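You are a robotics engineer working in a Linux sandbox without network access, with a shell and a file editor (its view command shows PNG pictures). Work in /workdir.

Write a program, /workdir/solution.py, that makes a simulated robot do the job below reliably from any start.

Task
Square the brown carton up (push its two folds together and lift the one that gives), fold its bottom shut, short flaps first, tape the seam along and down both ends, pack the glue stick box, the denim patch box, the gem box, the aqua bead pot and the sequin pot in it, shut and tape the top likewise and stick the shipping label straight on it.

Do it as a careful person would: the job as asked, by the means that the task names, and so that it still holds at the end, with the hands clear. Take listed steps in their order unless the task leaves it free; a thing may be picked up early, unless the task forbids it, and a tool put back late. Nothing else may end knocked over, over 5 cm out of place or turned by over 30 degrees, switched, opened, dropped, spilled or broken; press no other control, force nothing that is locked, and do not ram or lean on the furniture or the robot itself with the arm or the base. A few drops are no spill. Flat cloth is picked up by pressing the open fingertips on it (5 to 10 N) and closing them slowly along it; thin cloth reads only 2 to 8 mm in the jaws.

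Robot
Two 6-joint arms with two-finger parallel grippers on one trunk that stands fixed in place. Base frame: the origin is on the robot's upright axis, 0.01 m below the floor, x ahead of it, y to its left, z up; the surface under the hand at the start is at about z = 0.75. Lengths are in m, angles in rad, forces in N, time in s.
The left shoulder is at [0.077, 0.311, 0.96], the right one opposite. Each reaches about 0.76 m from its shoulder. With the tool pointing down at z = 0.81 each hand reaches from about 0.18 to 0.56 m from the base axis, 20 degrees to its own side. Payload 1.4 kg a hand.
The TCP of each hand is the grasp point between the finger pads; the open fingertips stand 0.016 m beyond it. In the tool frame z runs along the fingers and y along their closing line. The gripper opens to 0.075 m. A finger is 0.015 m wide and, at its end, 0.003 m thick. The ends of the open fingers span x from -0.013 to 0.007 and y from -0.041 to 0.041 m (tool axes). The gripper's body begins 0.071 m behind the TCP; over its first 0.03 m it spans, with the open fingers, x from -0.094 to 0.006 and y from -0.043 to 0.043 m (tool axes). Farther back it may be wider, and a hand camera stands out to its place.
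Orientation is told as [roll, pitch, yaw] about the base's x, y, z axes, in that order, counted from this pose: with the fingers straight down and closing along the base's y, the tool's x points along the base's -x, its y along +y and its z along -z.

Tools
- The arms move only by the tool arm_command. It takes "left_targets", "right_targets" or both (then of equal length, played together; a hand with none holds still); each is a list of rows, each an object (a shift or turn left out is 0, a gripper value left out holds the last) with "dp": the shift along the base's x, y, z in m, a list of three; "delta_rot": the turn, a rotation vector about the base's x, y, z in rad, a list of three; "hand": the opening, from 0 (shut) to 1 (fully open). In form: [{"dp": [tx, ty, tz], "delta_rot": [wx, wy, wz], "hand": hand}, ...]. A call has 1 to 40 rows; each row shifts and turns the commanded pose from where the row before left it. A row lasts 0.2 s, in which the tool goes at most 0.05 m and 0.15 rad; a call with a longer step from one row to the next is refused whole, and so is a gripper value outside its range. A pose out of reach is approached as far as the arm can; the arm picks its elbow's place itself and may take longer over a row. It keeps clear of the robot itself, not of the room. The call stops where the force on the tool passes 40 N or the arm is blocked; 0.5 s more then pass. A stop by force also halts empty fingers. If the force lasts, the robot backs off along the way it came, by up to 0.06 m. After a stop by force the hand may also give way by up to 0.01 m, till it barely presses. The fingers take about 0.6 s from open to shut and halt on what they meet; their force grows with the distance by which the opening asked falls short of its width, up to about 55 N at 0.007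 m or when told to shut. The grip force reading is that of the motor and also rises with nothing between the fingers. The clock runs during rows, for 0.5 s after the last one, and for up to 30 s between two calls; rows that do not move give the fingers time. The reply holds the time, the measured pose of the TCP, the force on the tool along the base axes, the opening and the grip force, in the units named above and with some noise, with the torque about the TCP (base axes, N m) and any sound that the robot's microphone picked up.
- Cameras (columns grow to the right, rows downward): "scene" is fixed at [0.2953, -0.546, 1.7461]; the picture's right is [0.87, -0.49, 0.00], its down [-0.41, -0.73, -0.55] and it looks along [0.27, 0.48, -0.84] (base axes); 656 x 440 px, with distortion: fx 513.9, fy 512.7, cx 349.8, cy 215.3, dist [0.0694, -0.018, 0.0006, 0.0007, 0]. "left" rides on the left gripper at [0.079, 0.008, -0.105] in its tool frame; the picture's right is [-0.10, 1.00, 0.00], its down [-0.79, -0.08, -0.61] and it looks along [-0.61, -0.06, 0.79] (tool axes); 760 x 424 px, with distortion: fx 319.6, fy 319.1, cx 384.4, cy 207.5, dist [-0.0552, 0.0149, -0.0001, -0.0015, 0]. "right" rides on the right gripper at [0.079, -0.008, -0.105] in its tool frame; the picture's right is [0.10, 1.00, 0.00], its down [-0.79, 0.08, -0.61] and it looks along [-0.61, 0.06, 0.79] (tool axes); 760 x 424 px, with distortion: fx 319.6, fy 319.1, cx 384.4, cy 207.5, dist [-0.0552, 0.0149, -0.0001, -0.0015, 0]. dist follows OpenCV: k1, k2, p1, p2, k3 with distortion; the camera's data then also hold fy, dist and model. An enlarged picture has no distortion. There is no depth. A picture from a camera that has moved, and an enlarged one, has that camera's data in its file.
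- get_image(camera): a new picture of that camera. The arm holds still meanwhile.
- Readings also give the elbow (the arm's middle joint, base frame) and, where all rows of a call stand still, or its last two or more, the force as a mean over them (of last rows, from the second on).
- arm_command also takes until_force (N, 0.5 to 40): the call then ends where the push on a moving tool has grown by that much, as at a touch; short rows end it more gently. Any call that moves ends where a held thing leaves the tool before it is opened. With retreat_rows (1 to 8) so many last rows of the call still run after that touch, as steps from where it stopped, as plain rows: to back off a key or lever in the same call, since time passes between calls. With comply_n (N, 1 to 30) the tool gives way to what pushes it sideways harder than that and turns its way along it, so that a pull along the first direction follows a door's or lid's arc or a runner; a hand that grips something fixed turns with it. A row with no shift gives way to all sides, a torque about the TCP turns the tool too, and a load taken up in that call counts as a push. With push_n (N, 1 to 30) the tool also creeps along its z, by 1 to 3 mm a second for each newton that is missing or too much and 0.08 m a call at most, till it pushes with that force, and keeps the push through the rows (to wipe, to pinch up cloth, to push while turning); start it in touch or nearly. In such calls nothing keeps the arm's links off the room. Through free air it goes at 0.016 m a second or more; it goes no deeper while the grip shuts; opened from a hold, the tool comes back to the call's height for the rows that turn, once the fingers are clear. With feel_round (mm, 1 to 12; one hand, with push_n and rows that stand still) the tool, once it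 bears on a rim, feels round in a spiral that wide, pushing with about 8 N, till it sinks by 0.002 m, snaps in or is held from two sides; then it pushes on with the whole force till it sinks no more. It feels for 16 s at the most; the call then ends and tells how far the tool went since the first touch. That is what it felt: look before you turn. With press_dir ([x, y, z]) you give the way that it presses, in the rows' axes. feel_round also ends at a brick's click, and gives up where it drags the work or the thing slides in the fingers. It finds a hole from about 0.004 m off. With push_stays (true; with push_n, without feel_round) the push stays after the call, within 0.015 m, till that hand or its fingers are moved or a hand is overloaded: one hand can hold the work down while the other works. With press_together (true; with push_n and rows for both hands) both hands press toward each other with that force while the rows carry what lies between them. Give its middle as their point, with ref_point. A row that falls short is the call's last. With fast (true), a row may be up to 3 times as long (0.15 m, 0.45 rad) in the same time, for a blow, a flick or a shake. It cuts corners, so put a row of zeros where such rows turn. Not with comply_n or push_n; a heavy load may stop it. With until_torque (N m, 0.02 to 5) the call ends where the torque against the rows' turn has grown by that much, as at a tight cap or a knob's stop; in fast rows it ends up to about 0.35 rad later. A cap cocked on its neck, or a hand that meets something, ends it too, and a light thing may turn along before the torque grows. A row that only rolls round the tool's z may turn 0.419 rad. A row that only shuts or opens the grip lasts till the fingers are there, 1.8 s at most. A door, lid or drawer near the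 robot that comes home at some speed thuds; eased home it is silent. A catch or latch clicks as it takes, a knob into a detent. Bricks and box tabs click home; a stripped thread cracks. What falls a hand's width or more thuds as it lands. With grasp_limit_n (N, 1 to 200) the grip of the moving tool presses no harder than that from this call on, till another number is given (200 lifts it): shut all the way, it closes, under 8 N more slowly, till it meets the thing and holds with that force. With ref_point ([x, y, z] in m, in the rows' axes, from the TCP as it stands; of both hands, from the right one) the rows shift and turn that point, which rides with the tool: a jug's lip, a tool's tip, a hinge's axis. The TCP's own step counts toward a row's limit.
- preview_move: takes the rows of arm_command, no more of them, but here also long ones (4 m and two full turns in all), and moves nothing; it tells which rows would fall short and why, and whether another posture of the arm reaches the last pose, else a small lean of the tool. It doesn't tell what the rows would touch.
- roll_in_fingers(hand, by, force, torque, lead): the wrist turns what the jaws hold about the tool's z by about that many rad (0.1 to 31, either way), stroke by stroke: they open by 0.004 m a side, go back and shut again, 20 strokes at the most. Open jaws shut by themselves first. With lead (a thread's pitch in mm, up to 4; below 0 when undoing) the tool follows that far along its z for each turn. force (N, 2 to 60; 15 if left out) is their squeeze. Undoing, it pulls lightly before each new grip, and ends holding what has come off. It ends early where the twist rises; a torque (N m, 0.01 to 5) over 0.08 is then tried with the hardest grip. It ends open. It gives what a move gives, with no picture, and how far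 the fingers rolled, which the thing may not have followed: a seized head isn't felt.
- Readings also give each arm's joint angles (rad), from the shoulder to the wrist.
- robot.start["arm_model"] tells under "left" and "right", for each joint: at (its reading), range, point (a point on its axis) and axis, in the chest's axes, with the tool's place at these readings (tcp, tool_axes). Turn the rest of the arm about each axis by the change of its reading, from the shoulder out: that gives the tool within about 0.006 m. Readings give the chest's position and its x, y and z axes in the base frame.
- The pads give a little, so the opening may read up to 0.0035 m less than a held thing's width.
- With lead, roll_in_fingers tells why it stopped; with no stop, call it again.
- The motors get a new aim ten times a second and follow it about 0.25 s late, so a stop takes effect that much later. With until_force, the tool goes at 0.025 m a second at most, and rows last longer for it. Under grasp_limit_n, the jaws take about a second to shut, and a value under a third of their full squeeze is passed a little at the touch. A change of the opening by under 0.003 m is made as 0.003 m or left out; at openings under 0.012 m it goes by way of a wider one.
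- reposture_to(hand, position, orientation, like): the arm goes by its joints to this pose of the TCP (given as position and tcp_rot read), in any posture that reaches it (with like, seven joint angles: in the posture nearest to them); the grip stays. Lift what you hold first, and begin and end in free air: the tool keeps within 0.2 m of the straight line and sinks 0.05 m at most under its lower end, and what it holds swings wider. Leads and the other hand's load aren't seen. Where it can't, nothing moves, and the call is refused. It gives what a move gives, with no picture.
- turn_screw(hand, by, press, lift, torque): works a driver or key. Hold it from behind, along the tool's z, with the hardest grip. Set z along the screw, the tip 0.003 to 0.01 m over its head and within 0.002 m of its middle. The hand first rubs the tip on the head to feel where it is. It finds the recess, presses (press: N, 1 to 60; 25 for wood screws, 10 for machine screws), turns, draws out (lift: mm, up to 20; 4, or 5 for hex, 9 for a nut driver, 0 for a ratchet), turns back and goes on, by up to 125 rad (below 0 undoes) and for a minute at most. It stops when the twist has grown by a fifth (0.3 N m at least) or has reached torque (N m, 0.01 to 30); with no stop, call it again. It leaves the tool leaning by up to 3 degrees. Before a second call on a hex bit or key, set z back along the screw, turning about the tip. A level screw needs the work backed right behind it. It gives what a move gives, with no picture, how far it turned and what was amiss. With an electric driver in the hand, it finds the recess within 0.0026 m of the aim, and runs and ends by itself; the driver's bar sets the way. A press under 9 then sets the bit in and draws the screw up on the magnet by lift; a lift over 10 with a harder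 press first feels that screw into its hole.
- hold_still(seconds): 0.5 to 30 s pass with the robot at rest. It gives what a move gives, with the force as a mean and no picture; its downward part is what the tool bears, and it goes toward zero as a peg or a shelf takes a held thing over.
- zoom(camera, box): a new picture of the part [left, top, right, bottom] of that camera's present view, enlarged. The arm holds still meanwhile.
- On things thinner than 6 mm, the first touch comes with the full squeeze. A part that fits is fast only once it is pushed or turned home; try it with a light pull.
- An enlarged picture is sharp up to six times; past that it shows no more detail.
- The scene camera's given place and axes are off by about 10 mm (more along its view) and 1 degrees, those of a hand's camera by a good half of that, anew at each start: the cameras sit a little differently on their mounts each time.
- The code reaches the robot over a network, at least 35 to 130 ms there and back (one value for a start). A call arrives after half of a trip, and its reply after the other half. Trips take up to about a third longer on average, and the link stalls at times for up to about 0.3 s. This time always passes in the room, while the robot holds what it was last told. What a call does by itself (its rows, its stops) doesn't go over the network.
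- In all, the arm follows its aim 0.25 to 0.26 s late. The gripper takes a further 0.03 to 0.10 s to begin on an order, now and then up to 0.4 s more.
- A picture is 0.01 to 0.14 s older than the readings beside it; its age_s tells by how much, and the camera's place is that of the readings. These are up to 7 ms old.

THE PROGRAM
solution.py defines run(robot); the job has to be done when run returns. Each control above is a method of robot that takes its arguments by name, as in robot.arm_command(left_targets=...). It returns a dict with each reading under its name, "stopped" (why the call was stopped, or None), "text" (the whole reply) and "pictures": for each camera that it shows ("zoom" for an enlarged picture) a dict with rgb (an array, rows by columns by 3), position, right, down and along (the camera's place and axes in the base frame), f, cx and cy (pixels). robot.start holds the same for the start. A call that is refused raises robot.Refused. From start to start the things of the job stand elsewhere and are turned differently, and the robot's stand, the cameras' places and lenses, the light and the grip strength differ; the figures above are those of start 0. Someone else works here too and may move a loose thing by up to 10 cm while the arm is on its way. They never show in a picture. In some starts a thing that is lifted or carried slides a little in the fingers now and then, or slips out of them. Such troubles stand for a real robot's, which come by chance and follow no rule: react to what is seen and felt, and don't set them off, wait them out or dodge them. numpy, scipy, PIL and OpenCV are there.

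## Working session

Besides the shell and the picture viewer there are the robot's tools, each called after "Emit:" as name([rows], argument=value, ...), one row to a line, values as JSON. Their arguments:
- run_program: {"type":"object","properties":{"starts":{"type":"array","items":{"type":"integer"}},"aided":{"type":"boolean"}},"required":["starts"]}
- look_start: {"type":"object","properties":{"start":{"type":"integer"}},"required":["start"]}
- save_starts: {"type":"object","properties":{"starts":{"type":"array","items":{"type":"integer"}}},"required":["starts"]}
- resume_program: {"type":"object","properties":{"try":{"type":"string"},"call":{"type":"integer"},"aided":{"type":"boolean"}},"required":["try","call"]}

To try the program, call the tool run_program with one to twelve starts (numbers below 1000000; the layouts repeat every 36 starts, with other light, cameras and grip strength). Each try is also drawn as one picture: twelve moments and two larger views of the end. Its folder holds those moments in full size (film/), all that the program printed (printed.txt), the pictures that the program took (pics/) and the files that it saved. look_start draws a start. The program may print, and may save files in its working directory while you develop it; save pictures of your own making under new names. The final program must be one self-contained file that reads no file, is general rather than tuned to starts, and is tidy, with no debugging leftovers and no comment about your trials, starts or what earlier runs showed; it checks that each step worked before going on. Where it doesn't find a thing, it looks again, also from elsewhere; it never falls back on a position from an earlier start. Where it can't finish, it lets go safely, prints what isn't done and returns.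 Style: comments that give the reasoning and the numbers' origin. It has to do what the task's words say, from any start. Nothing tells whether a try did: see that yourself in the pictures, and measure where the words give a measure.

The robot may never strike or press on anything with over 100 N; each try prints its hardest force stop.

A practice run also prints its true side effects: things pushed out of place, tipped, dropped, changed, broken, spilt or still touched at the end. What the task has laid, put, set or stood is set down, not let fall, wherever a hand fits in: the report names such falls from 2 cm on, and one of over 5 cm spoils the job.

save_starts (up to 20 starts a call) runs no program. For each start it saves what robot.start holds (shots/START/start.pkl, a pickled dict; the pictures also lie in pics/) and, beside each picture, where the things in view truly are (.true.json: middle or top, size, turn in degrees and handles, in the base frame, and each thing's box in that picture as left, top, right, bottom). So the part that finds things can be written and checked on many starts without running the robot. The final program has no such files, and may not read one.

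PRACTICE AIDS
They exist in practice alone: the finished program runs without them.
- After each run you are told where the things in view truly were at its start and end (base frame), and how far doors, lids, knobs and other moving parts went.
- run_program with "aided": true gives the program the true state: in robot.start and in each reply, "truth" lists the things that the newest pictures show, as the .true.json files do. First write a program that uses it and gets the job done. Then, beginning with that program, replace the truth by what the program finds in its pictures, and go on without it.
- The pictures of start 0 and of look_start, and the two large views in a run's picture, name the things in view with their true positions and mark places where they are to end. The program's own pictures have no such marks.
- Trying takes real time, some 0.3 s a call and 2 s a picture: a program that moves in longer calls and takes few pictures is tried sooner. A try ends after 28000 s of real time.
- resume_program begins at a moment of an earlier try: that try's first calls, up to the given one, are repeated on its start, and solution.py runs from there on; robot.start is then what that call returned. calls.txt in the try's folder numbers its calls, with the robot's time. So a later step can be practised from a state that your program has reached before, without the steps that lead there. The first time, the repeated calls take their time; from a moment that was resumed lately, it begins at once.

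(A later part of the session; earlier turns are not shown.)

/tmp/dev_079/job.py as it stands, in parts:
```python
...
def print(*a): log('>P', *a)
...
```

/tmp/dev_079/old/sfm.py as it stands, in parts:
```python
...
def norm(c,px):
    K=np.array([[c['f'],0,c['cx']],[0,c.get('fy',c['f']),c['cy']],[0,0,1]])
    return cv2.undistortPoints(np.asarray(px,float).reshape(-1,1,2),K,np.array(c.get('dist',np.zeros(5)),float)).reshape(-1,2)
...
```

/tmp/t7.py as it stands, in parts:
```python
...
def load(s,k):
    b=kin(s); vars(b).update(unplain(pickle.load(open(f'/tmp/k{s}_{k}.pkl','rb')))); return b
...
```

View /workdir/runs/082_start3005/film.png

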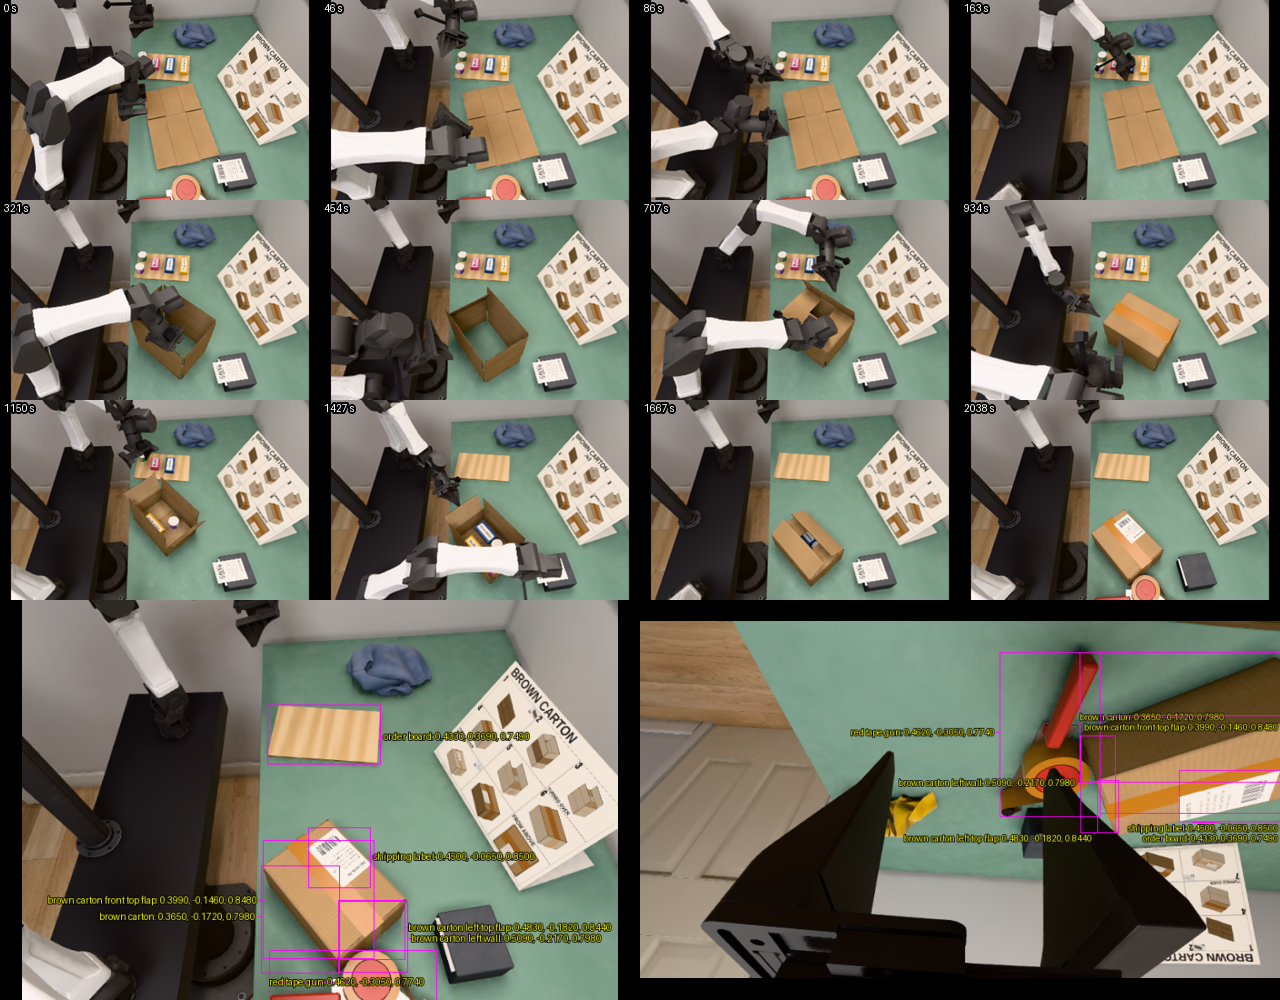

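View /workdir/dev/m.png

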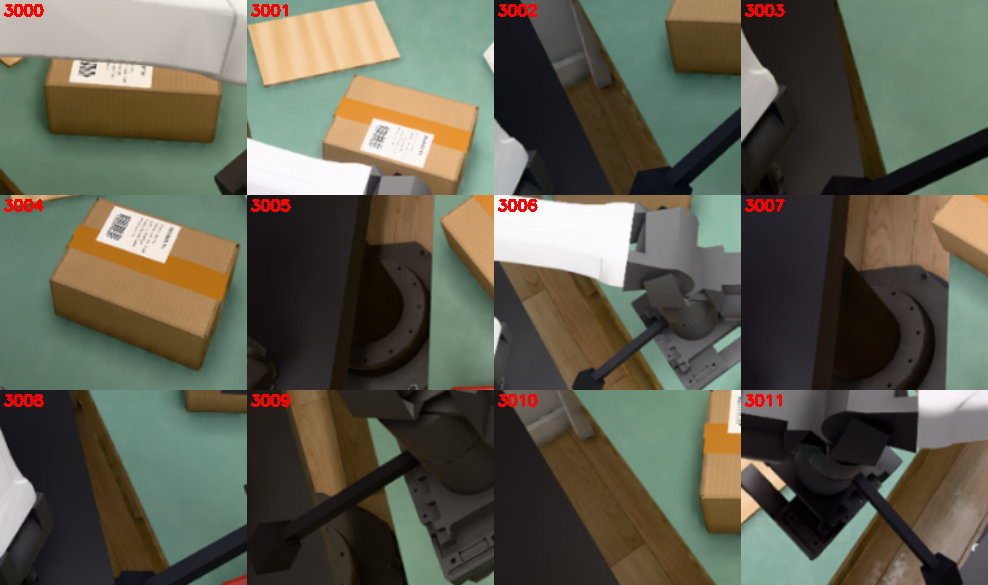

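```bash
cd /workdir && ls runs/082_start3000/pics | wc -l && ls runs/082_start3000/pics | tail -12 && head -5 runs/082_start3000/calls.txt && python3 - <<'E'
import cv2,glob,numpy as np
out=[]
for s in range(3000,3012):
    im=cv2.imread(sorted(glob.glob(f'/workdir/runs/082_start{s}/film/*.png'))[-1])
    c=cv2.resize(im,(400,268),interpolation=cv2.INTER_AREA); cv2.putText(c,str(s),(3,15),0,.5,(0,0,255),2); out.append(c)
cv2.imwrite('/workdir/dev/ends_082.png',np.vstack([np.hstack(out[k:k+4]) for k in range(0,12,4)]))
E
cat dev/k80_tape.py
```

```text
266
934_right.json
934_right.png
939_right.json
939_right.png
987_left.json
987_left.png
988_right.json
988_right.png
993_right.json
993_right.png
997_right.json
997_right.png
1 1.4 s arm_command
2 4.9 s arm_command
3 6.3 s arm_command
4 8.4 s arm_command
5 9.7 s arm_command


# ----------------------------------------------------------------------------
# The tape gun
# ----------------------------------------------------------------------------
HANDLE_WIDTH, HANDLE_OPENING = 0.022, 0.05
# For taping the hand has to hold the gun the other way round than it can take it from where it lies.
# In that carrying grip the fingers' backs, which slope by 42 degrees, have to clear the roll.
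CARRY_GRIPS = stacked([Pose((-0.067 - 0.038 * np.tan(42 * DEG - lean), -0.027, 0.027), down(0, lean)) for lean in np.arange(-20, 21, 5) * DEG])
TAPING_GRIP = Pose((-0.08, -0.027, 0.024), down(np.pi, 0))


def take_gun(bench, grips, *destinations):
    """If it has slipped to beyond easy reach, the hand leans sideways, and the jaws tip the gun square as they shut."""
    which, lean = grid(range(len(grips)), np.arange(-30, 31, 10) * DEG if destinations else [0])
    grips, cost = grips[which], 20 * length(grips.p - TAPING_GRIP.p)[which] + 3 * (lean != 0) + 10 * lean**2
    leaning = grips.shifted(0.015 * np.abs(lean)[:, None] * EZ) @ Pose(R=rot(EX, lean))

    def plans():
        at = bench.places[GUN] @ leaning
        strokes = stacked([at @ Pose(-0.06 * EZ), at] + [place @ grips for place in destinations], 1)
        # The boxes round low clutter are generous; where the gun lies flat, the table is bare.
        real = [box.half[0, 2] > 0.06 or box.distance(at.p[0]) > 0.05 for box in bench.clutter]
        room = bench.without(GUN).supposing(clutter=bench.clutter[np.flatnonzero(real)])
        score, plan = room.weigh({RIGHT: (strokes, cost)}, {RIGHT: HANDLE_OPENING}, alone=True)
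        return [(score, (plan,))]

    plan, = approach(bench, GUN, "take the tape gun", plans, HANDLE_OPENING)
    origin, at = bench.places[GUN], plan[RIGHT][1]
    bench.take(RIGHT, GUN, at, HANDLE_WIDTH, 200)
    bench.note_hold(RIGHT, GUN, grips[(origin @ leaning).gap(at).sum(-1).argmin()].inv(), origin)


def check_gun_in_hand(bench):
    """See how the gun sits. The pads fix it across the handle, but it may slide and swing between them."""
    bench.check_hold(RIGHT)
    (_, pose, origin), (parts, inside, outside, _) = bench.held[RIGHT], LOOKS[GUN]
    views, hand = bench.views(RIGHT), bench.arms.pose(RIGHT)
    x, quality = fit_outline(views, lambda x: hand @ nudge(x) @ pose @ parts[:1], (0.008, 0.002, 0.006, 0.01, 0.06, 0.01), inside, outside,
                             reaches=(40, 30, 20, 10, 5, 5))
    require(quality > GOOD_FIT, "the tape gun has slid in the fingers")
    bench.note_hold(RIGHT, GUN, nudge(x) @ pose, origin)


def park_gun(bench):
    """Lay the gun crosswise at the right, out of the way and where the hand can take it either way round."""
    x, y, yaw = grid(np.arange(0.3, 0.53, 0.02), np.arange(-0.6, -0.35, 0.02), np.arange(-180, 180, 10) * DEG)
    places = planar(x, y, bench.table, yaw) @ Pose(-TAPING_GRIP.p * (1, 1, 0))
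    points, others = places[:, None] @ GUN_SHAPE.balls()[:, :3], bench.without(GUN)
    cost = (((x - 0.39) / 0.1) ** 2 + excess(points[..., 1].max(-1), -0.45, 0.08) + crowding(others, points, 0.06)
            + excess(bench.carton.boxes().distance(points).min(-1), 0.1, -0.04) + footing(bench, places @ GUN_CENTRE + 0.03 * EX))
    grips = stacked([TAPING_GRIP, *CARRY_GRIPS[4::4]])
    plan = others.choose("park the tape gun", {RIGHT: (places[:, None] @ grips, cost)}, {RIGHT: HANDLE_OPENING})
    place = plan[RIGHT][0] @ TAPING_GRIP.inv()
    take_gun(bench, CARRY_GRIPS, place)
    if bench.gun_home is None:
        bench.gun_home = bench.held[RIGHT][2]
    bench.set_down(RIGHT, place)


def return_gun(bench):
    home = bench.gun_home
    take_gun(bench, CARRY_GRIPS, home)
    bench.set_down(RIGHT, home)
    has_moved(bench, GUN, [RIGHT])
    require((home.gap(bench.places[GUN]) < (0.02, 0.15)).all(), "the tape gun is not back in its place")


def gun_on_lid(x, z, lean):
    """Pressed on, the soft arm lets the roller drift outward by about 0.0035, so it is aimed inward by that much."""
    return Pose(vec(x, 0.0035, z), rot(-EY, lean) @ axes(EY, -EZ)) @ Pose(-ROLLER)


# The roller's way in the lid's frame: x, z, lean of the gun in degrees, and push along x and z.
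END = LONG / 2 + CARD + ROLLER_RADIUS
ROLL_FORCE = 5.0
UP_FIRST_END = {lean: [(-END - 0.03, -0.037, lean, 0, 0), (-END - 0.004, -0.039, lean, 0, 0), (-END, -0.041, lean, ROLL_FORCE, 0),
                       (-END, -0.008, lean, ROLL_FORCE, 0)] for lean in (40, 28, 16)}  # more upright, the roll clears a low thing
OVER_THE_EDGE = [(-END, -0.008, 32, 0, 0), (-END + 0.002, 0.016, 25, 0, 0)]
FIRST_HALF = [(-0.105, 0.016, 10, 0, 0), (-0.104, 0.0125, 10, 0, -ROLL_FORCE), (-0.015, 0.0125, 10, 0, -ROLL_FORCE)]
SECOND_HALF = [(0.05, 0.0125, 10, 0, -ROLL_FORCE), (0.118, 0.0125, 0, 0, -ROLL_FORCE), (0.118, 0.0125, 0, 0, 0)]
ROUND_THE_EDGE = [(END + 0.006, 0.016, -30, 0, 0), (END + 0.007, 0.0, -43, 0, 0), (END + 0.008, -0.012, -47, 0, 0)]
DOWN_LAST_END = [(END, -0.012, -47, 0, 0), (END, -0.012, -47, -ROLL_FORCE, 0), (END, -0.048, -47, -ROLL_FORCE, 0)]
TEAR_OFF = [(END + 0.03, -0.048, -45, 0, 0), (END + 0.03, 0.06, -12, 0, 0)]
BACK_OVER = [(0.0, 0.06, 15, 0, 0)]
# Meanwhile the left hand pins the carton with so many newtons. Any harder, and its sharp tip may lodge in the card.
PINNED = (ROUND_THE_EDGE, 8.0), (DOWN_LAST_END, 14.0), (TEAR_OFF, 8.0)


def gun_stroke(bench, way):
    x, z, lean = np.transpose(way)[:3]
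    return bench.carton.lid @ gun_on_lid(x, z, lean * DEG) @ bench.held[RIGHT][1].inv()


def gun_pushes(bench, way):
    along, up = np.transpose(way)[3:]
    return apply(bench.carton.lid.R, vec(along, 0, up))


def roller_miss(bench):
    """How far the roller is from where it is wanted, in the lid's axes."""
    arms = bench.arms
    return (arms.pose(RIGHT) @ arms.point[RIGHT] - arms.aim[RIGHT] @ arms.point[RIGHT]) @ bench.carton.lid.R


def roll_tape(bench, way):
    """Lead the roller along a way. Returns the number of rips heard; the tape gives one for about each 0.025 that is laid."""
    heard = ""
    for pose, push in zip(gun_stroke(bench, way), gun_pushes(bench, way)):
        bench.arms.move({RIGHT: pose}, speed=0.025 if push.any() else 0.05, push={RIGHT: push})
        heard += bench.arms.reply.get("heard") or ""
        bench.check_hold(RIGHT)
        require(push[2] > -1 or length(roller_miss(bench)) < 0.022, "the roller has left the seam")
    return heard.count("rip")


def correct_ends(bench, by):
    bench.carton = bench.carton.changed(bench.carton.pose.shifted(by * bench.carton.lid.R[:, 0]))


def plan_beside_gun(bench, way, forces, holds, cost, opening, above):
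    """The best of the left hand's `holds` on the lid (poses of its fingertips), coming from so far `above`, to press with `forces` while the gun goes its `way`."""
    way, forces = way[:1] + way, np.r_[0, np.broadcast_to(forces, len(way))][:, None]
    strokes = bench.carton.lid @ holds[:, None].shifted(above * (forces == 0) * EZ) @ Pose(-TIP)
    return bench.weigh({RIGHT: (gun_stroke(bench, way)[None], 0), LEFT: (strokes, cost)}, {LEFT: opening, RIGHT: HANDLE_WIDTH},
                       pushes={LEFT: -forces * EZ, RIGHT: gun_pushes(bench, way)})


def plan_straddle(bench):
    """The open fingers come down on both long flaps, which have sprung up by some 0.05."""
    lean, twist, face = grid(np.arange(0, 60, 5) * DEG, np.arange(-20, 21, 10) * DEG, (0, np.pi))
    holds = Pose((0.06, 0, 0), rot(EZ, twist) @ rot(EY, lean) @ rot(EZ, face) @ TOOL_DOWN)
    return plan_beside_gun(bench, FIRST_HALF, HOLD_FORCE, holds, (lean - 0.5) ** 2 + twist**2, FULL_OPENING, 0.07)


def plan_pin(bench):
    """A fingertip pins the carton to the table; near a corner it would only be a pivot."""
    x, attitude = grid((0.0, 0.025, 0.05, 0.08), range(len(ATTITUDES)))
    holds = Pose(vec(x, -0.066, 0), ATTITUDES[attitude])
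    way, forces = zip((SECOND_HALF[-1], PINNED[0][1]), *[(point, force) for part, force in PINNED for point in part])
    return plan_beside_gun(bench, way, forces, holds, 0.5 * tilt(holds.R) ** 2 + (x / 0.08) ** 2, 0, 0.05)


def as_taping(bench):
    """The bench as it will be, with the flaps down and the gun in the hand."""
    held = {RIGHT: (GUN, TAPING_GRIP.inv(), None), **bench.held}
    return bench.without(GUN).supposing(carton=bench.carton.changed(flaps={bench.carton.up: np.pi / 2}), held=held,
                                        load={LEFT: NO_BALLS, RIGHT: GUN_SHAPE.at(held[RIGHT][1]).balls()})


def plan_first_end(bench):
    return min((bench.weigh({RIGHT: (gun_stroke(bench, way)[None], (40 - lean) / 30)}, {RIGHT: HANDLE_WIDTH}, alone=True)[0], way)
               for lean, way in UP_FIRST_END.items())


def rate_taping(bench):
    return sum(plan(as_taping(bench))[0] for plan in (plan_first_end, plan_straddle, plan_pin))


def tape_seam(bench):
    """Up the right end, along the seam and down the left end, while the left hand holds the flaps down and steadies the carton."""
    arms = bench.arms
    if margin(RIGHT, bench.places[GUN] @ TAPING_GRIP @ Pose(vec(0, 0, (0, -0.06)))).min() < 0.1:
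        park_gun(bench)
    take_gun(bench, TAPING_GRIP[None])

    def plans():
        scores, (way, hold, pin) = zip(*[plan(as_taping(bench)) for plan in (plan_first_end, plan_straddle, plan_pin)])
        return [(sum(scores), ({RIGHT: gun_stroke(bench, way), LEFT: hold[LEFT]}, way, hold[LEFT], pin[LEFT]))]

    _, up_first_end, hold, pin = approach(bench, CARTON, "tape the seam", plans, {LEFT: FULL_OPENING})
    check_gun_in_hand(bench)
    arms.move({LEFT: hold[1]}, speed=0.05, push={LEFT: -HOLD_FORCE * EZ})
    ajar, bench.carton = bench.carton, as_taping(bench).carton
    rips = [roll_tape(bench, up_first_end[:-1])]
    low_miss = roller_miss(bench)[0]
    rips[0] += roll_tape(bench, up_first_end[-1:])
    # Pressed on the end, the roller tells better than the pictures where that is, unless it has rolled over the edge.
    correct_ends(bench, np.clip(min(roller_miss(bench)[0], low_miss + 0.003), -0.012, 0.012))
    rips.append(roll_tape(bench, OVER_THE_EDGE + FIRST_HALF))
    arms.press({LEFT: ZERO})
    arms.move({LEFT: hold[0]})
    bench.rest(LEFT)
    rips.append(roll_tape(bench, SECOND_HALF))
    score, plan = plan_pin(bench)  # anew, with the gun's seat and the carton's end known better
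    pin = plan[LEFT] if score < HOPELESS else pin
    bench.travel({LEFT: pin[0]}, {LEFT: 0})
    arms.move({LEFT: pin[1]}, speed=0.05)
    rips.append(0)
    for part, force in PINNED:
        arms.press({LEFT: -force * EZ}, rows=4)
        rips[-1] += roll_tape(bench, part)
        if part is ROUND_THE_EDGE and roller_miss(bench)[2] > 0.012:  # it hangs on the edge of a carton that it has dragged along
            correct_ends(bench, 0.008)
            rips[-1] += roll_tape(bench, part)
    arms.press({LEFT: ZERO})
    arms.move({LEFT: pin[0]})
    bench.rest(LEFT)
    roll_tape(bench, BACK_OVER)
    bench.set_down(RIGHT, bench.held[RIGHT][2])
    views = find_carton(bench, ajar)
    require(min(rips) >= 2, "the tape was not heard to run all the way")  # neither camera gets round to the far end
    require(tape_shows(views, bench.carton), "the tape does not hold the seam shut")
```

View /workdir/dev/ends_082.png

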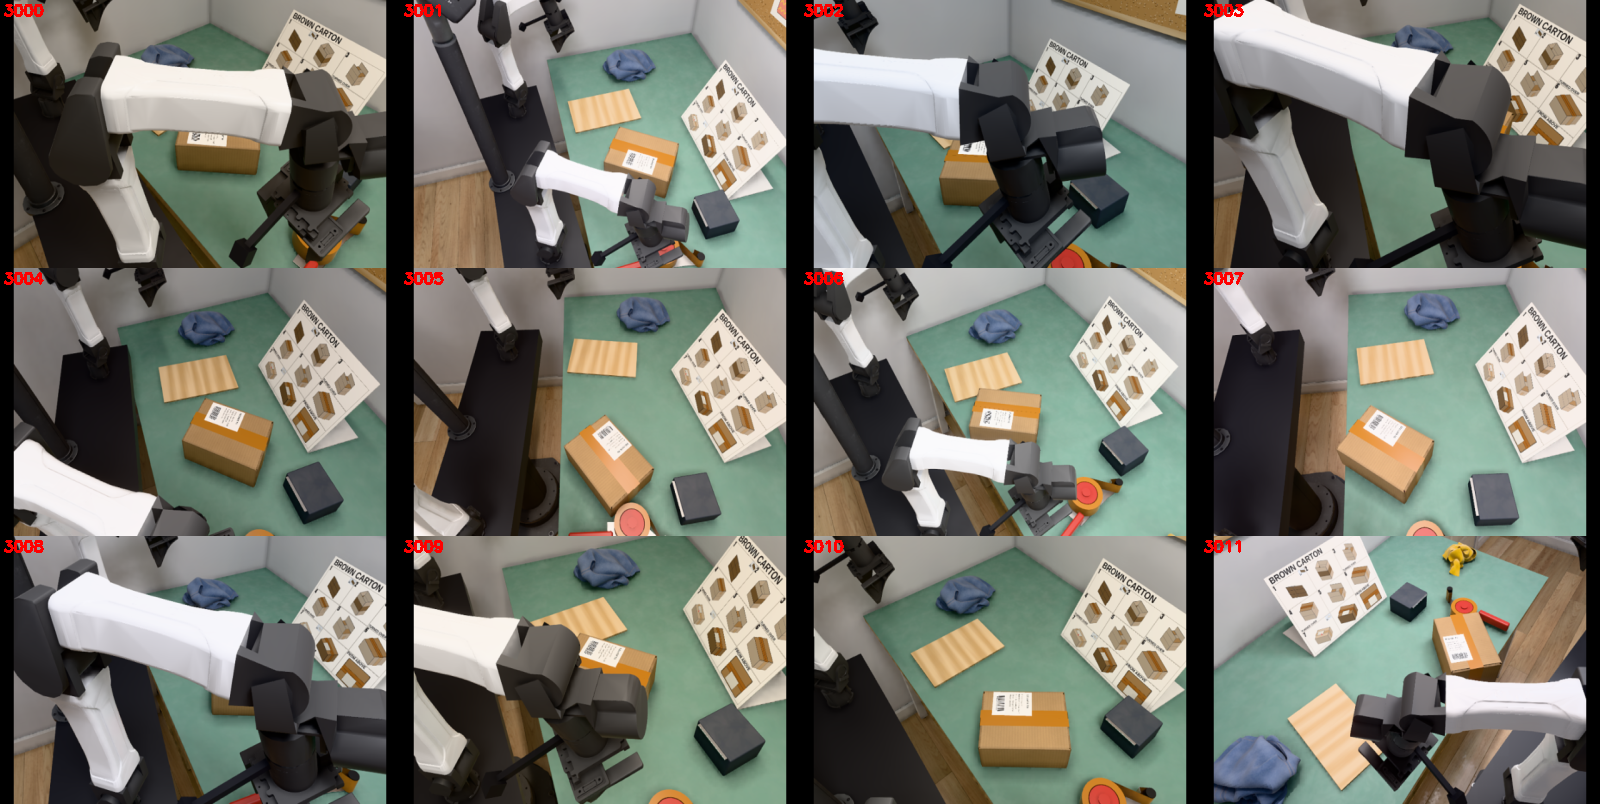

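```bash
cd /workdir && cat dev/tapes.py; cat runs/082_start3000/pics/997_right.json; python3 - <<'E'
import glob,os
for s in (3000,3005):
    f=sorted(glob.glob(f'/workdir/runs/082_start{s}/pics/*.png'),key=lambda p:int(os.path.basename(p).split('_')[0]))
    print(s,[os.path.basename(p)[:-4] for p in f[-30:]])
E
cat dev/k90_label.py dev/k95_main.py
```

```text
exec(open('/workdir/dev/vw.py').read())
import re
def steps(n,s): return {int(m[1]):int(m[2]) for m in re.finditer(r'> STEP (\d+) #(\d+)',open(rundir(n,s)+'/log.txt').read())}
def tape_views(n,s,k,count=2):
    st=steps(n,s)
    if k+1 not in st: return None
    L=pickle.load(open(rundir(n,s)+'/views.pkl','rb')); ns=[e['n'] for e in L if e['n']<=st[k+1]][-count:]
    V=run_views(n,s,lambda e:e['n'] in ns); b=bench_at(n,s,st[k+1]); colour_views(V,b.gains); return b,V
def unrolled(b,v,img=None):
    u=np.arange(-0.225,0.225,0.001); y=np.arange(-0.045,0.045,0.001)[:,None]; e=LONG/2+CARD
    P=b.carton.lid@vec(np.clip(u,-e,e),y,-np.maximum(np.abs(u)-e,0))
    return cv2.remap(v.rgb if img is None else img,v.project(P).astype(np.float32),None,cv2.INTER_LINEAR)
if __name__=='__main__':
    n=int(sys.argv[1]); rows=[]
    for s in map(int,sys.argv[2:]):
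        for k in (5,10):
            r=tape_views(n,s,k)
            if not r: continue
            b,V=r; V={v.side:v for v in V}; im=np.hstack([unrolled(b,V[RIGHT])[:,:225],unrolled(b,V[LEFT])[:,225:]])
            cv2.putText(im,f'{s}/{k}',(200,14),0,0.45,(255,255,255),1); rows.append(np.pad(im,((2,2),(2,2),(0,0))))
    rows+=[0*rows[0]]*(len(rows)%2); save(np.vstack([np.hstack(rows[i:i+2]) for i in range(0,len(rows),2)]))
{"position": [0.2785, -0.6726, 0.8988], "right": [-0.6346, 0.7727, -0.0119], "down": [0.3863, 0.3306, 0.861], "along": [0.6693, 0.5418, -0.5084], "f": 319.6, "cx": 384.4, "cy": 207.5, "fy": 319.1, "dist": [-0.0552, 0.0149, -0.0001, -0.0015, 0], "model": "radial", "age_s": 0.038}3000 ['713_right', '719_left', '731_left', '732_right', '738_right', '739_left', '756_left', '757_right', '763_left', '764_right', '833_left', '834_right', '840_right', '844_right', '856_left', '858_right', '904_left', '905_right', '909_left', '910_right', '914_right', '917_right', '920_right', '934_right', '939_right', '987_left', '988_right', '993_right', '997_right', '1012_right']
3005 ['762_right', '767_right', '779_left', '780_right', '787_left', '788_right', '851_left', '852_right', '858_right', '862_right', '874_left', '876_right', '922_left', '923_right', '927_left', '928_right', '932_right', '935_right', '938_right', '951_right', '955_right', '997_left', '998_right', '1002_left', '1003_right', '1036_left', '1037_right', '1042_right', '1046_right', '1061_right']


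# ----------------------------------------------------------------------------
# The label
# ----------------------------------------------------------------------------
LABEL_OPENING, LABEL_GRIP, LABEL_PRESS = 0.025, 25.0, 6.0
LABEL_BITE = 0.014  # so far the jaws reach over the 0.024 that stand out from the feeder
LABEL_PITCH = 15 * DEG  # level fingers would bring the wrist onto the table
LABEL_HANG = LABEL_LONG - LABEL_BITE
HANGING_LABEL = Boxes.spanning((-0.04, 0.05, -0.035, 0.035, -0.004, 0.004)).at(Pose((-0.004, 0, -0.028), rot(EY, 36 * DEG)))
# The label droops from the jaws. It lands on its far edge, and the jaws come down round that edge by these angles.
LAYING = vec(45, 32, 20, 10, 4) * DEG


def laying_stroke(goal, tips):
    """The fingertips' poses `tips` on the label, led to where the label lies at `goal`, and then drawn off it.

    They start well above: an edge that brushed the lid sideways would turn the label in the jaws.
    """
    arc = vec(LABEL_HANG * (1 - 0.99 * np.cos(LAYING)), 0, 0.99 * LABEL_HANG * np.sin(LAYING))
    way = np.vstack([arc[0] + 0.035 * EZ, arc, arc[-1]])
    off = np.eye(len(way))[:, -1:] * (0.008 * EZ - 0.03 * tips.R[..., None, :, 2])
    return goal @ Pose(tips.p[..., None, :] + way + off, (rot(EY, 20 * DEG) @ tips.R)[..., None, :, :]) @ Pose(-TIP)


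def label_places(bench):
    """Lengthwise on a long flap, clear of the seam."""
    return bench.carton.lid @ planar(*grid((0, -0.035, 0.035), (-0.044, 0.044), [0], (0, np.pi)))


def plan_taking_label(bench):
    """The best scored plan for taking the label in a grip with which it can also be laid."""
    slant, face = grid(np.arange(-50, 51, 5) * DEG, (-1, 1))
    corner = 0.003 * np.abs(np.sin(slant))  # at a slant, one corner of the tips goes ahead
    tips = Pose(vec(LABEL_BITE - LABEL_LONG / 2 - corner, -0.022 * np.sin(slant), 0), rot(EZ, slant) @ axes(EX, face[:, None] * EY))
    pitched = Pose(tips.p, rot(EY, LABEL_PITCH) @ tips.R)[:, None].shifted([(-0.04, 0, 0.004), ZERO, (-0.015, 0, 0.075)])
    taking, plans = bench.places[FEEDER] @ LABEL_ON_FEEDER @ pitched @ Pose(-TIP), []
    for goal in label_places(bench):
        laying = laying_stroke(goal, tips)
        strokes = Pose(np.hstack([taking.p, laying.p]), np.hstack([taking.R, laying.R]))
        plans.append(bench.weigh({RIGHT: (strokes, 2 * slant**2)}, {RIGHT: 0.012}, touched=(CARTON, FEEDER), alone=True))
    return min(plans, key=lambda scored: scored[0])


def dabs(goal, places, opening):
    """Ways for the left hand to come down, go over and onto each of the places along the label and rise again, and their costs."""
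    tips = goal @ vec(np.pad(np.repeat(places, 2), 1, "edge"), 0, np.r_[0.045, np.tile((0.022, 0), len(places)), 0.045])
    crosswise = ATTITUDES[:, 2, 1] ** 2 + (ATTITUDES[..., 1] @ goal.R[:, 0]) ** 2
    return Pose(tips, ATTITUDES[:, None]) @ Pose(-TIP), tilt(ATTITUDES) ** 2 + (opening > 0) * 100 * crosswise


def plan_laying(bench, goal):
    bench, stroke = bench.supposing(load=dict.fromkeys(SIDES, NO_BALLS)), laying_stroke(goal, bench.label_grip)
    score, plan = bench.weigh({RIGHT: (stroke[None], 20 * abs((bench.carton.lid.inv() @ goal).p[0]))}, {RIGHT: 0.012}, alone=True)
    if score >= HOPELESS:
        return score, None
    more, hold = bench.weigh({RIGHT: (stroke[None, [-2] * 6 + [-1] * 2], 0), LEFT: dabs(goal, (0.042, 0.018, -0.006), 0)},
                             {RIGHT: 0.012, LEFT: 0}, pushes={LEFT: -LABEL_PRESS * EZ})
    return score + more, (plan, goal, hold[LEFT])


def grip_on_label(bench, hand):
    tips = (bench.places[FEEDER] @ LABEL_ON_FEEDER).inv() @ hand @ Pose(TIP)
    return Pose(tips.p * (1, 1, 0), rot(-EY, LABEL_PITCH) @ tips.R)


def rate_labelling(bench):
    score, plan = plan_taking_label(bench)
    holding = bench.supposing(label_grip=grip_on_label(bench, plan[RIGHT][1]))
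    return score + min(plan_laying(holding, goal)[0] for goal in label_places(bench))


def labelling_wish(x, y, yaw):
    """The hand comes in low from the right, where the feeder stands."""
    return ((x - 0.47) / 0.06) ** 2 + ((y - 0.05) / 0.06) ** 2 + ((yaw - 35) / 30) ** 2


def measure_feeder(bench):
    """The feeder's place, height included, as the label on it shows it from three sides."""
    for may_have_moved in (True, False):
        label = bench.places[FEEDER] @ LABEL_ON_FEEDER
        views = sum((bench.look(label.p, {RIGHT: label.R @ eye}, 0.24) for eye in ((-0.7, 0.7, 1), (-0.7, -0.7, 1), (-1, 0, 0.5))), [])
        place, quality = fit_place(views, LOOKS[FEEDER][0], bench.places[FEEDER], *LOOKS[FEEDER][1:3], height=0.004)
        if quality > GOOD_FIT:
            return place
        require(may_have_moved, "the label can't be made out on its feeder")
        if not locate(bench, [FEEDER], views, label.p, 0.15):
            find(bench, FEEDER, label.p)


def take_label(bench):
    """Pinch the label off its feeder."""
    arms, label = bench.arms, bench.places[FEEDER] @ LABEL_ON_FEEDER
    stroke = bench.decide("take the label", [plan_taking_label(bench)])[RIGHT]
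    bench.travel({RIGHT: stroke[0]}, {RIGHT: LABEL_OPENING})
    arms.move({RIGHT: stroke[0].toward(stroke[1], 0.5)}, speed=0.04)
    arms.settle(RIGHT)
    # Jaws that don't shut fully have caught the feeder's lip as well, so the label is nearer than it looked.
    for nearer in np.outer((0, -0.006, -0.012), label.R[:, 0]):
        arms.move({RIGHT: stroke[1].shifted(nearer)}, speed=0.03)
        arms.settle(RIGHT, tries=2)
        arms.jaws({RIGHT: 0}, grasp_limit_n=LABEL_GRIP)
        if arms.opening(RIGHT) < 0.002:
            break
        arms.jaws({RIGHT: LABEL_OPENING})
    else:
        raise Failed("the jaws catch on the feeder")
    grip = grip_on_label(bench, arms.pose(RIGHT).shifted(-nearer))
    arms.move({RIGHT: stroke[2].shifted(nearer)}, speed=0.04)
    # In the jaws the label is edge-on to the camera and too thin to feel, but the feeder shows whether it is gone.
    view, = bench.views(RIGHT)
    require((sample(view.colours, view.project(label @ patch(0.05, 0.055, 0)), HIDDEN) & PALE > 0).mean() < 0.3, "the label stayed on its feeder")
    bench.label_grip, bench.load[RIGHT] = grip, HANGING_LABEL.at(stroke[1].inv() @ label).balls()


def dab(bench, stroke):
    """Press spot by spot, since rubbing would drag the carton along. The last press stays."""
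    for k in range(1, len(stroke) - 1, 2):
        bench.arms.move({LEFT: stroke[max(k - 2, 1):k + 1:2]}, speed=0.06, push={LEFT: ZERO})
        bench.arms.move({LEFT: stroke[k + 1]}, speed=0.03, push={LEFT: -LABEL_PRESS * EZ})


def lay_label(bench):
    """Bring the label from its feeder onto the lid. Returns its pose there."""
    arms = bench.arms
    if bench.label_grip is None:
        bench.rest(LEFT)
        bench.places[FEEDER] = measure_feeder(bench)
        if rate_labelling(bench) > 6:
            bring_carton(bench, None, rate_labelling, labelling_wish)
            bench.rest(LEFT)
            bench.places[FEEDER] = measure_feeder(bench)
        take_label(bench)
    plan, goal, hold = approach(bench, CARTON, "stick the label on", lambda: [plan_laying(bench, goal) for goal in label_places(bench)], 0)
    stroke = plan[RIGHT]
    arms.settle(RIGHT)
    arms.move({RIGHT: stroke[1]}, speed=0.04)
    arms.settle(RIGHT)
    bench.label_grip, bench.load[RIGHT] = None, NO_BALLS
    arms.move({RIGHT: stroke[2:-1]}, speed=0.03)
    bench.travel({LEFT: hold[0]}, {LEFT: 0})
    dab(bench, hold)
    # The glue clings to the lower finger, which is drawn out from under the label while that is held.
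    arms.move({RIGHT: stroke[-2].shifted(0.004 * EZ)}, {RIGHT: 0.012}, speed=0.01)
    arms.move({RIGHT: stroke[-1]}, speed=0.02)
    arms.move({LEFT: hold[-1]}, speed=0.06, push={LEFT: ZERO})
    return goal


def label_on_lid(bench):
    """Look at the carton for the label's pose; None if it isn't there."""
    views = find_carton(bench)
    place, quality = max((fit_place(views, convex(LABEL_CORNERS), goal, PALE, CARDBOARD) for goal in label_places(bench)[::2]), key=lambda fit: fit[1])
    return place if quality > 0.3 else None


def stick_label(bench):
    arms = bench.arms
    goal = label_on_lid(bench) if bench.label_grip is None else None
    if goal is None:
        goal = lay_label(bench)
    bench.rest(RIGHT)
    for opening in (0.016, 0.054):
        row = bench.choose("press the label on", {LEFT: dabs(goal, np.linspace(0.046, -0.046, 5), opening)}, {LEFT: opening})[LEFT]
        bench.travel({LEFT: row[0]}, {LEFT: opening})
        dab(bench, row)
        arms.move({LEFT: row[-1]}, speed=0.06, push={LEFT: ZERO})
    place = label_on_lid(bench)
    require(place is not None, "the label is not on the carton")
    require(abs(wrap(place.yaw - bench.carton.lid.yaw, np.pi)) < 7 * DEG, "the label is not straight")


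# ----------------------------------------------------------------------------
# The job
# ----------------------------------------------------------------------------
def taping_wish(x, y, yaw):
    """The left hand fits beside the gun only with the seam at a slant, which grows with the carton's place to the left."""
    return ((x - 0.445) / 0.03) ** 2 + ((y + 0.05) / 0.06) ** 2 + ((yaw - 54 - 120 * y) / 7) ** 2


def rate_closing(bench):
    folded = bench.carton.sheared(np.pi / 2).changed(flaps={(bench.carton.up, SHORT_WALLS): 85 * DEG})
    return rate_taping(bench.supposing(carton=folded)) + plan_tuck(bench.supposing(carton=folded))[0]


def make_room_for_folding(bench, depth, enough):
    if plan_fold(bench, depth)[0] > enough:
        bring_carton(bench, bench.carton.up, lambda there: plan_fold(there, depth)[0], wish_to_stay(bench))


def fold_short_flaps(bench, end):
    if bench.carton.up is None:
        square_up(bench)
    bring_carton(bench, end, lambda there: min(plan_fold(there, 125 * DEG)[0], 4) + rate_closing(there), taping_wish)
    # One that is more than some 15 degrees short of level jams the long flaps.
    for depth, enough in ((125, 77), (130, 77), (130, 74), (None, 72)):
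        if bench.carton.flaps[end, SHORT_WALLS].min() > enough * DEG:
            return
        require(depth, "a short flap springs back")
        make_room_for_folding(bench, depth * DEG, 3)
        was_jammed = depth > 125 and bench.carton.flaps[end, SHORT_WALLS].min() < 45 * DEG
        if bench.carton.flaps[end, LONG_WALLS].max() > (1 if was_jammed else 7) * DEG and bench.carton.flaps[end, SHORT_WALLS].min() < 15 * DEG:
            bend_flaps(bench, [dict(zip(SIDES, LONG_WALLS[::order])) for order in (1, -1)], APART)
        # Pushed by fingertips, the open tube would shear until its short flaps stand between the long ones.
        for wall in SHORT_WALLS if end == BOTTOM else ():
            if bench.carton.flaps[end, wall] < 15 * DEG:
                bend_flaps(bench, [{side: wall} for side in SIDES], INWARD)
        make_room_for_folding(bench, depth * DEG, 4.5)
        fold_pair(bench, depth * DEG)


def shut_long_flaps(bench, end):
    if bench.carton.flaps[end, LONG_WALLS].max() < 20 * DEG and bench.carton.flaps[end, SHORT_WALLS].min() < 72 * DEG:
        fold_short_flaps(bench, end)
    bring_carton(bench, end, rate_closing, taping_wish)
    for wall in LONG_WALLS:
        if (angle := bench.carton.flaps[end, wall] / DEG) < -15:
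            bend_flaps(bench, [{side: wall} for side in SIDES], (*np.linspace(angle, 25, 4)[1:], 0))
    fold_long_flaps(bench)
    require(bench.carton.flaps[end, LONG_WALLS].min() > 40 * DEG, "a long flap stayed up")


def tape(bench, end):
    if bench.carton.up != end or bench.carton.flaps[end, LONG_WALLS].min() < 40 * DEG:
        shut_long_flaps(bench, end)
    if rate_taping(bench) > 4:
        bring_carton(bench, None, rate_taping, taping_wish)
    tape_seam(bench)


JOB = [("finding the things", survey), ("laying the tape gun ready", park_gun), ("squaring the carton up", square_up),
       ("folding the short bottom flaps", lambda bench: fold_short_flaps(bench, BOTTOM)),
       ("folding the long bottom flaps", lambda bench: shut_long_flaps(bench, BOTTOM)),
       ("taping the bottom", lambda bench: tape(bench, BOTTOM)), ("turning the carton over", roll_over), ("packing", pack),
       ("folding the short top flaps", lambda bench: fold_short_flaps(bench, TOP)),
       ("folding the long top flaps", lambda bench: shut_long_flaps(bench, TOP)),
       ("taping the top", lambda bench: tape(bench, TOP)), ("sticking the label on", stick_label)]
TIDYING = "putting the tape gun back", return_gun
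TRIES = 7


@contextlib.contextmanager
def reporting(what):
    """Whatever goes wrong, a failed check, a refusal or a fit without data, the hands still have to be brought to safety."""
    try:
        yield
    except Exception as trouble:
        print(f"While {what}: {trouble}.")


def back_off(bench):
    """Stop pushing, put back what is held, let go and bring both hands to rest, as far as that goes."""
    arms = bench.arms
    for side in SIDES:
        with reporting("easing off"):
            arms.press({side: ZERO})
        arms.anchor(side)
        with contextlib.suppress(Failed):
            bench.check_hold(side)
    for side in sorted(SIDES, key=lambda side: side in bench.held):
        with reporting("letting go"):
            if not len(bench.load[side]):
                arms.jaws({side: min(arms.opening(side) + 0.03, FULL_OPENING) if arms.opening(side) > 0.001 else 0.01})
            bench.withdraw(side)
        with reporting("backing off"):
            if side in bench.held:
                bench.set_down(side, bench.held[side][2])
            bench.rest(side)


def look_again(bench):
    """After a mishap, see how the carton stands and where anything that was lost has got to."""
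    require(not bench.held, "a hand is still full")
    find_carton(bench)
    if GUN not in bench.places:
        find(bench, GUN, *bench.last_ways[GUN])
    for name in set(ITEM_OF) - set(ITEMS):  # one that has tipped over is easily mistaken, and may roll
        bench.places.pop(name, None)
    if set(ITEMS) - set(map(ITEM_OF.get, bench.places)) - bench.packed:
        take_stock(bench)


def attempt(bench, what, step):
    bench.arms.berth = 0.0
    for again in range(TRIES):
        with reporting(what):
            if again and step is not survey:
                look_again(bench)
            step(bench)
            return True
        back_off(bench)
    return False


def run(robot):
    bench = Bench(robot)
    left_over = list(itertools.dropwhile(lambda step: attempt(bench, *step), JOB))
    if bench.gun_home is not None and not attempt(bench, *TIDYING):
        left_over.append(TIDYING)
    back_off(bench)
    print("Not done: " + ", ".join(what for what, _ in left_over) + "." if left_over else "The carton is packed, taped and labelled.")
```

```bash
cd /workdir && cat > dev/lastlooks.py <<'E'
# lastlooks.py run starts: the pair of hand pictures of the last label check, cropped round the label
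import cv2,glob,os,sys,numpy as np
out=[]
for s in sys.argv[2:]:
    f=sorted(glob.glob(f'/workdir/runs/{int(sys.argv[1]):03d}_start{s}/pics/*.png'),key=lambda p:int(os.path.basename(p).split('_')[0]))
    i=max(k for k,p in enumerate(f) if 'left' in p)
    for p in f[i:i+2]:
        im=cv2.imread(p); c=cv2.resize(im[10:340,170:600],(300,230),interpolation=cv2.INTER_AREA)
        cv2.putText(c,s+' '+os.path.basename(p).split('_')[1][0],(3,15),0,.5,(0,0,255),2); out.append(c)
out+=[0*out[0]]*(-len(out)%6)
cv2.imwrite('/workdir/dev/m.png',np.vstack([np.hstack(out[k:k+6]) for k in range(0,len(out),6)]))
E
python3 dev/lastlooks.py 82 $(seq 3000 3011)
```

```text
(no output)
```

View /workdir/dev/m.png

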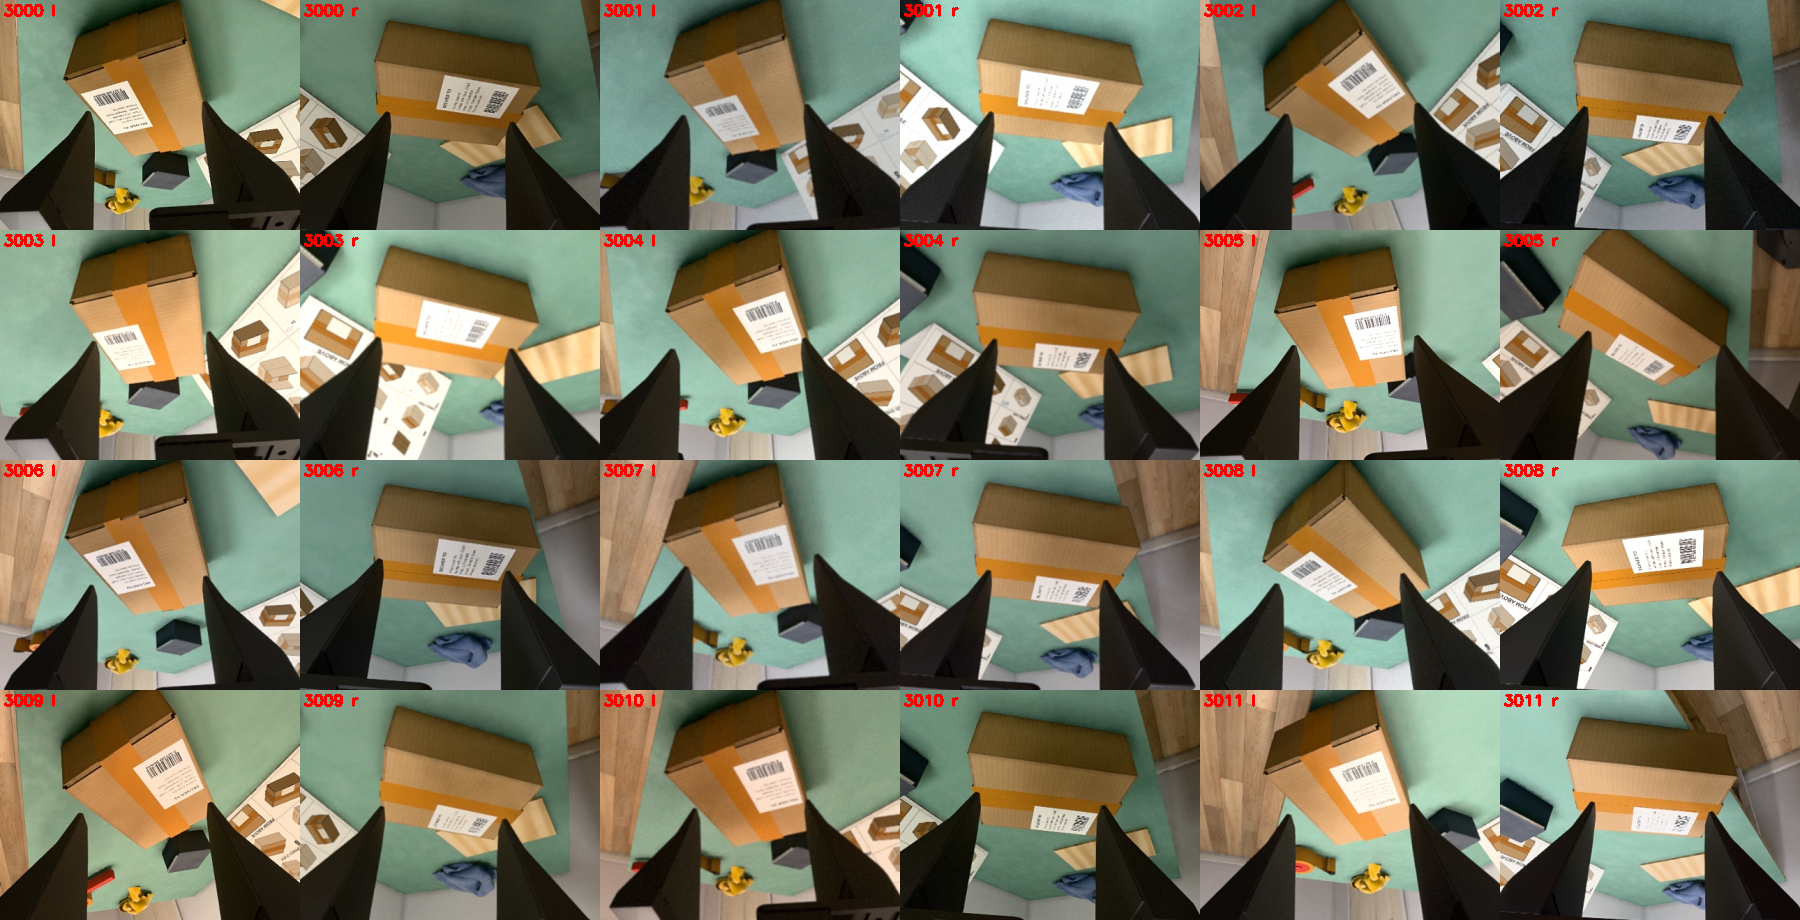

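```bash
cd /workdir && cat > dev/farend.py <<'E'
# farend.py run start:x,y,deg ...  (true front wall middle and turn at the end): the best late view of the right end wall
import cv2,glob,os,sys,json,numpy as np
out=[]
for a in sys.argv[2:]:
    s,v=a.split(':'); x,y,z,t=map(float,v.split(',')); t=np.radians(t)
    c=np.array([x+0.087*np.sin(t),y-0.087*np.cos(t),z]); n=np.array([np.cos(t),np.sin(t),0]); n*=np.sign(-n[1]); e=c+0.122*n
    f=sorted(glob.glob(f'/workdir/runs/{int(sys.argv[1]):03d}_start{s}/pics/*.png'),key=lambda p:int(os.path.basename(p).split('_')[0]))
    best=None
    for p in f[-7:]:
        j=json.load(open(p[:-3]+'json')); d=e-np.array(j['position']); zz=d@j['along']
        if zz<0.05: continue
        u=j['cx']+j['f']*(d@j['right'])/zz; w=j['cy']+j['f']*(d@j['down'])/zz; r=np.linalg.norm(d)
        if not(0<u<780 and 0<w<400): continue
        sc=-(d@n)/r**2
        if best is None or sc>best[0]: best=(sc,p,u,w,zz)
    if best is None: print(s,'no view'); continue
    sc,p,u,w,zz=best; h=int(np.clip(0.12*320/zz,40,150)); im=np.pad(cv2.imread(p),((200,200),(200,200),(0,0)))
    u=int(u)+200; w=int(w)+200
    k=cv2.resize(im[w-h:w+h,u-h:u+h][::-1,::-1],(260,260),interpolation=cv2.INTER_CUBIC); cv2.putText(k,s,(3,15),0,.5,(0,0,255),2); out.append(k)
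out+=[0*out[0]]*(-len(out)%6)
cv2.imwrite('/workdir/dev/m.png',np.vstack([np.hstack(out[k:k+6]) for k in range(0,len(out),6)]))
E
python3 dev/farend.py 82 3000:.503,.024,.801,-40 3001:.521,.013,.801,-40 3002:.513,-.004,.785,-39 3003:.546,.098,.785,-46 3004:.503,.023,.802,-38 3005:.365,-.172,.798,127 3006:.515,.034,.792,-39 3007:.39,-.144,.793,140 3008:.498,.076,.802,-20 3009:.52,-.065,.783,-47 3010:.391,-.141,.797,142 3011:.508,.023,.8,-37
```

```text
(no output)
```

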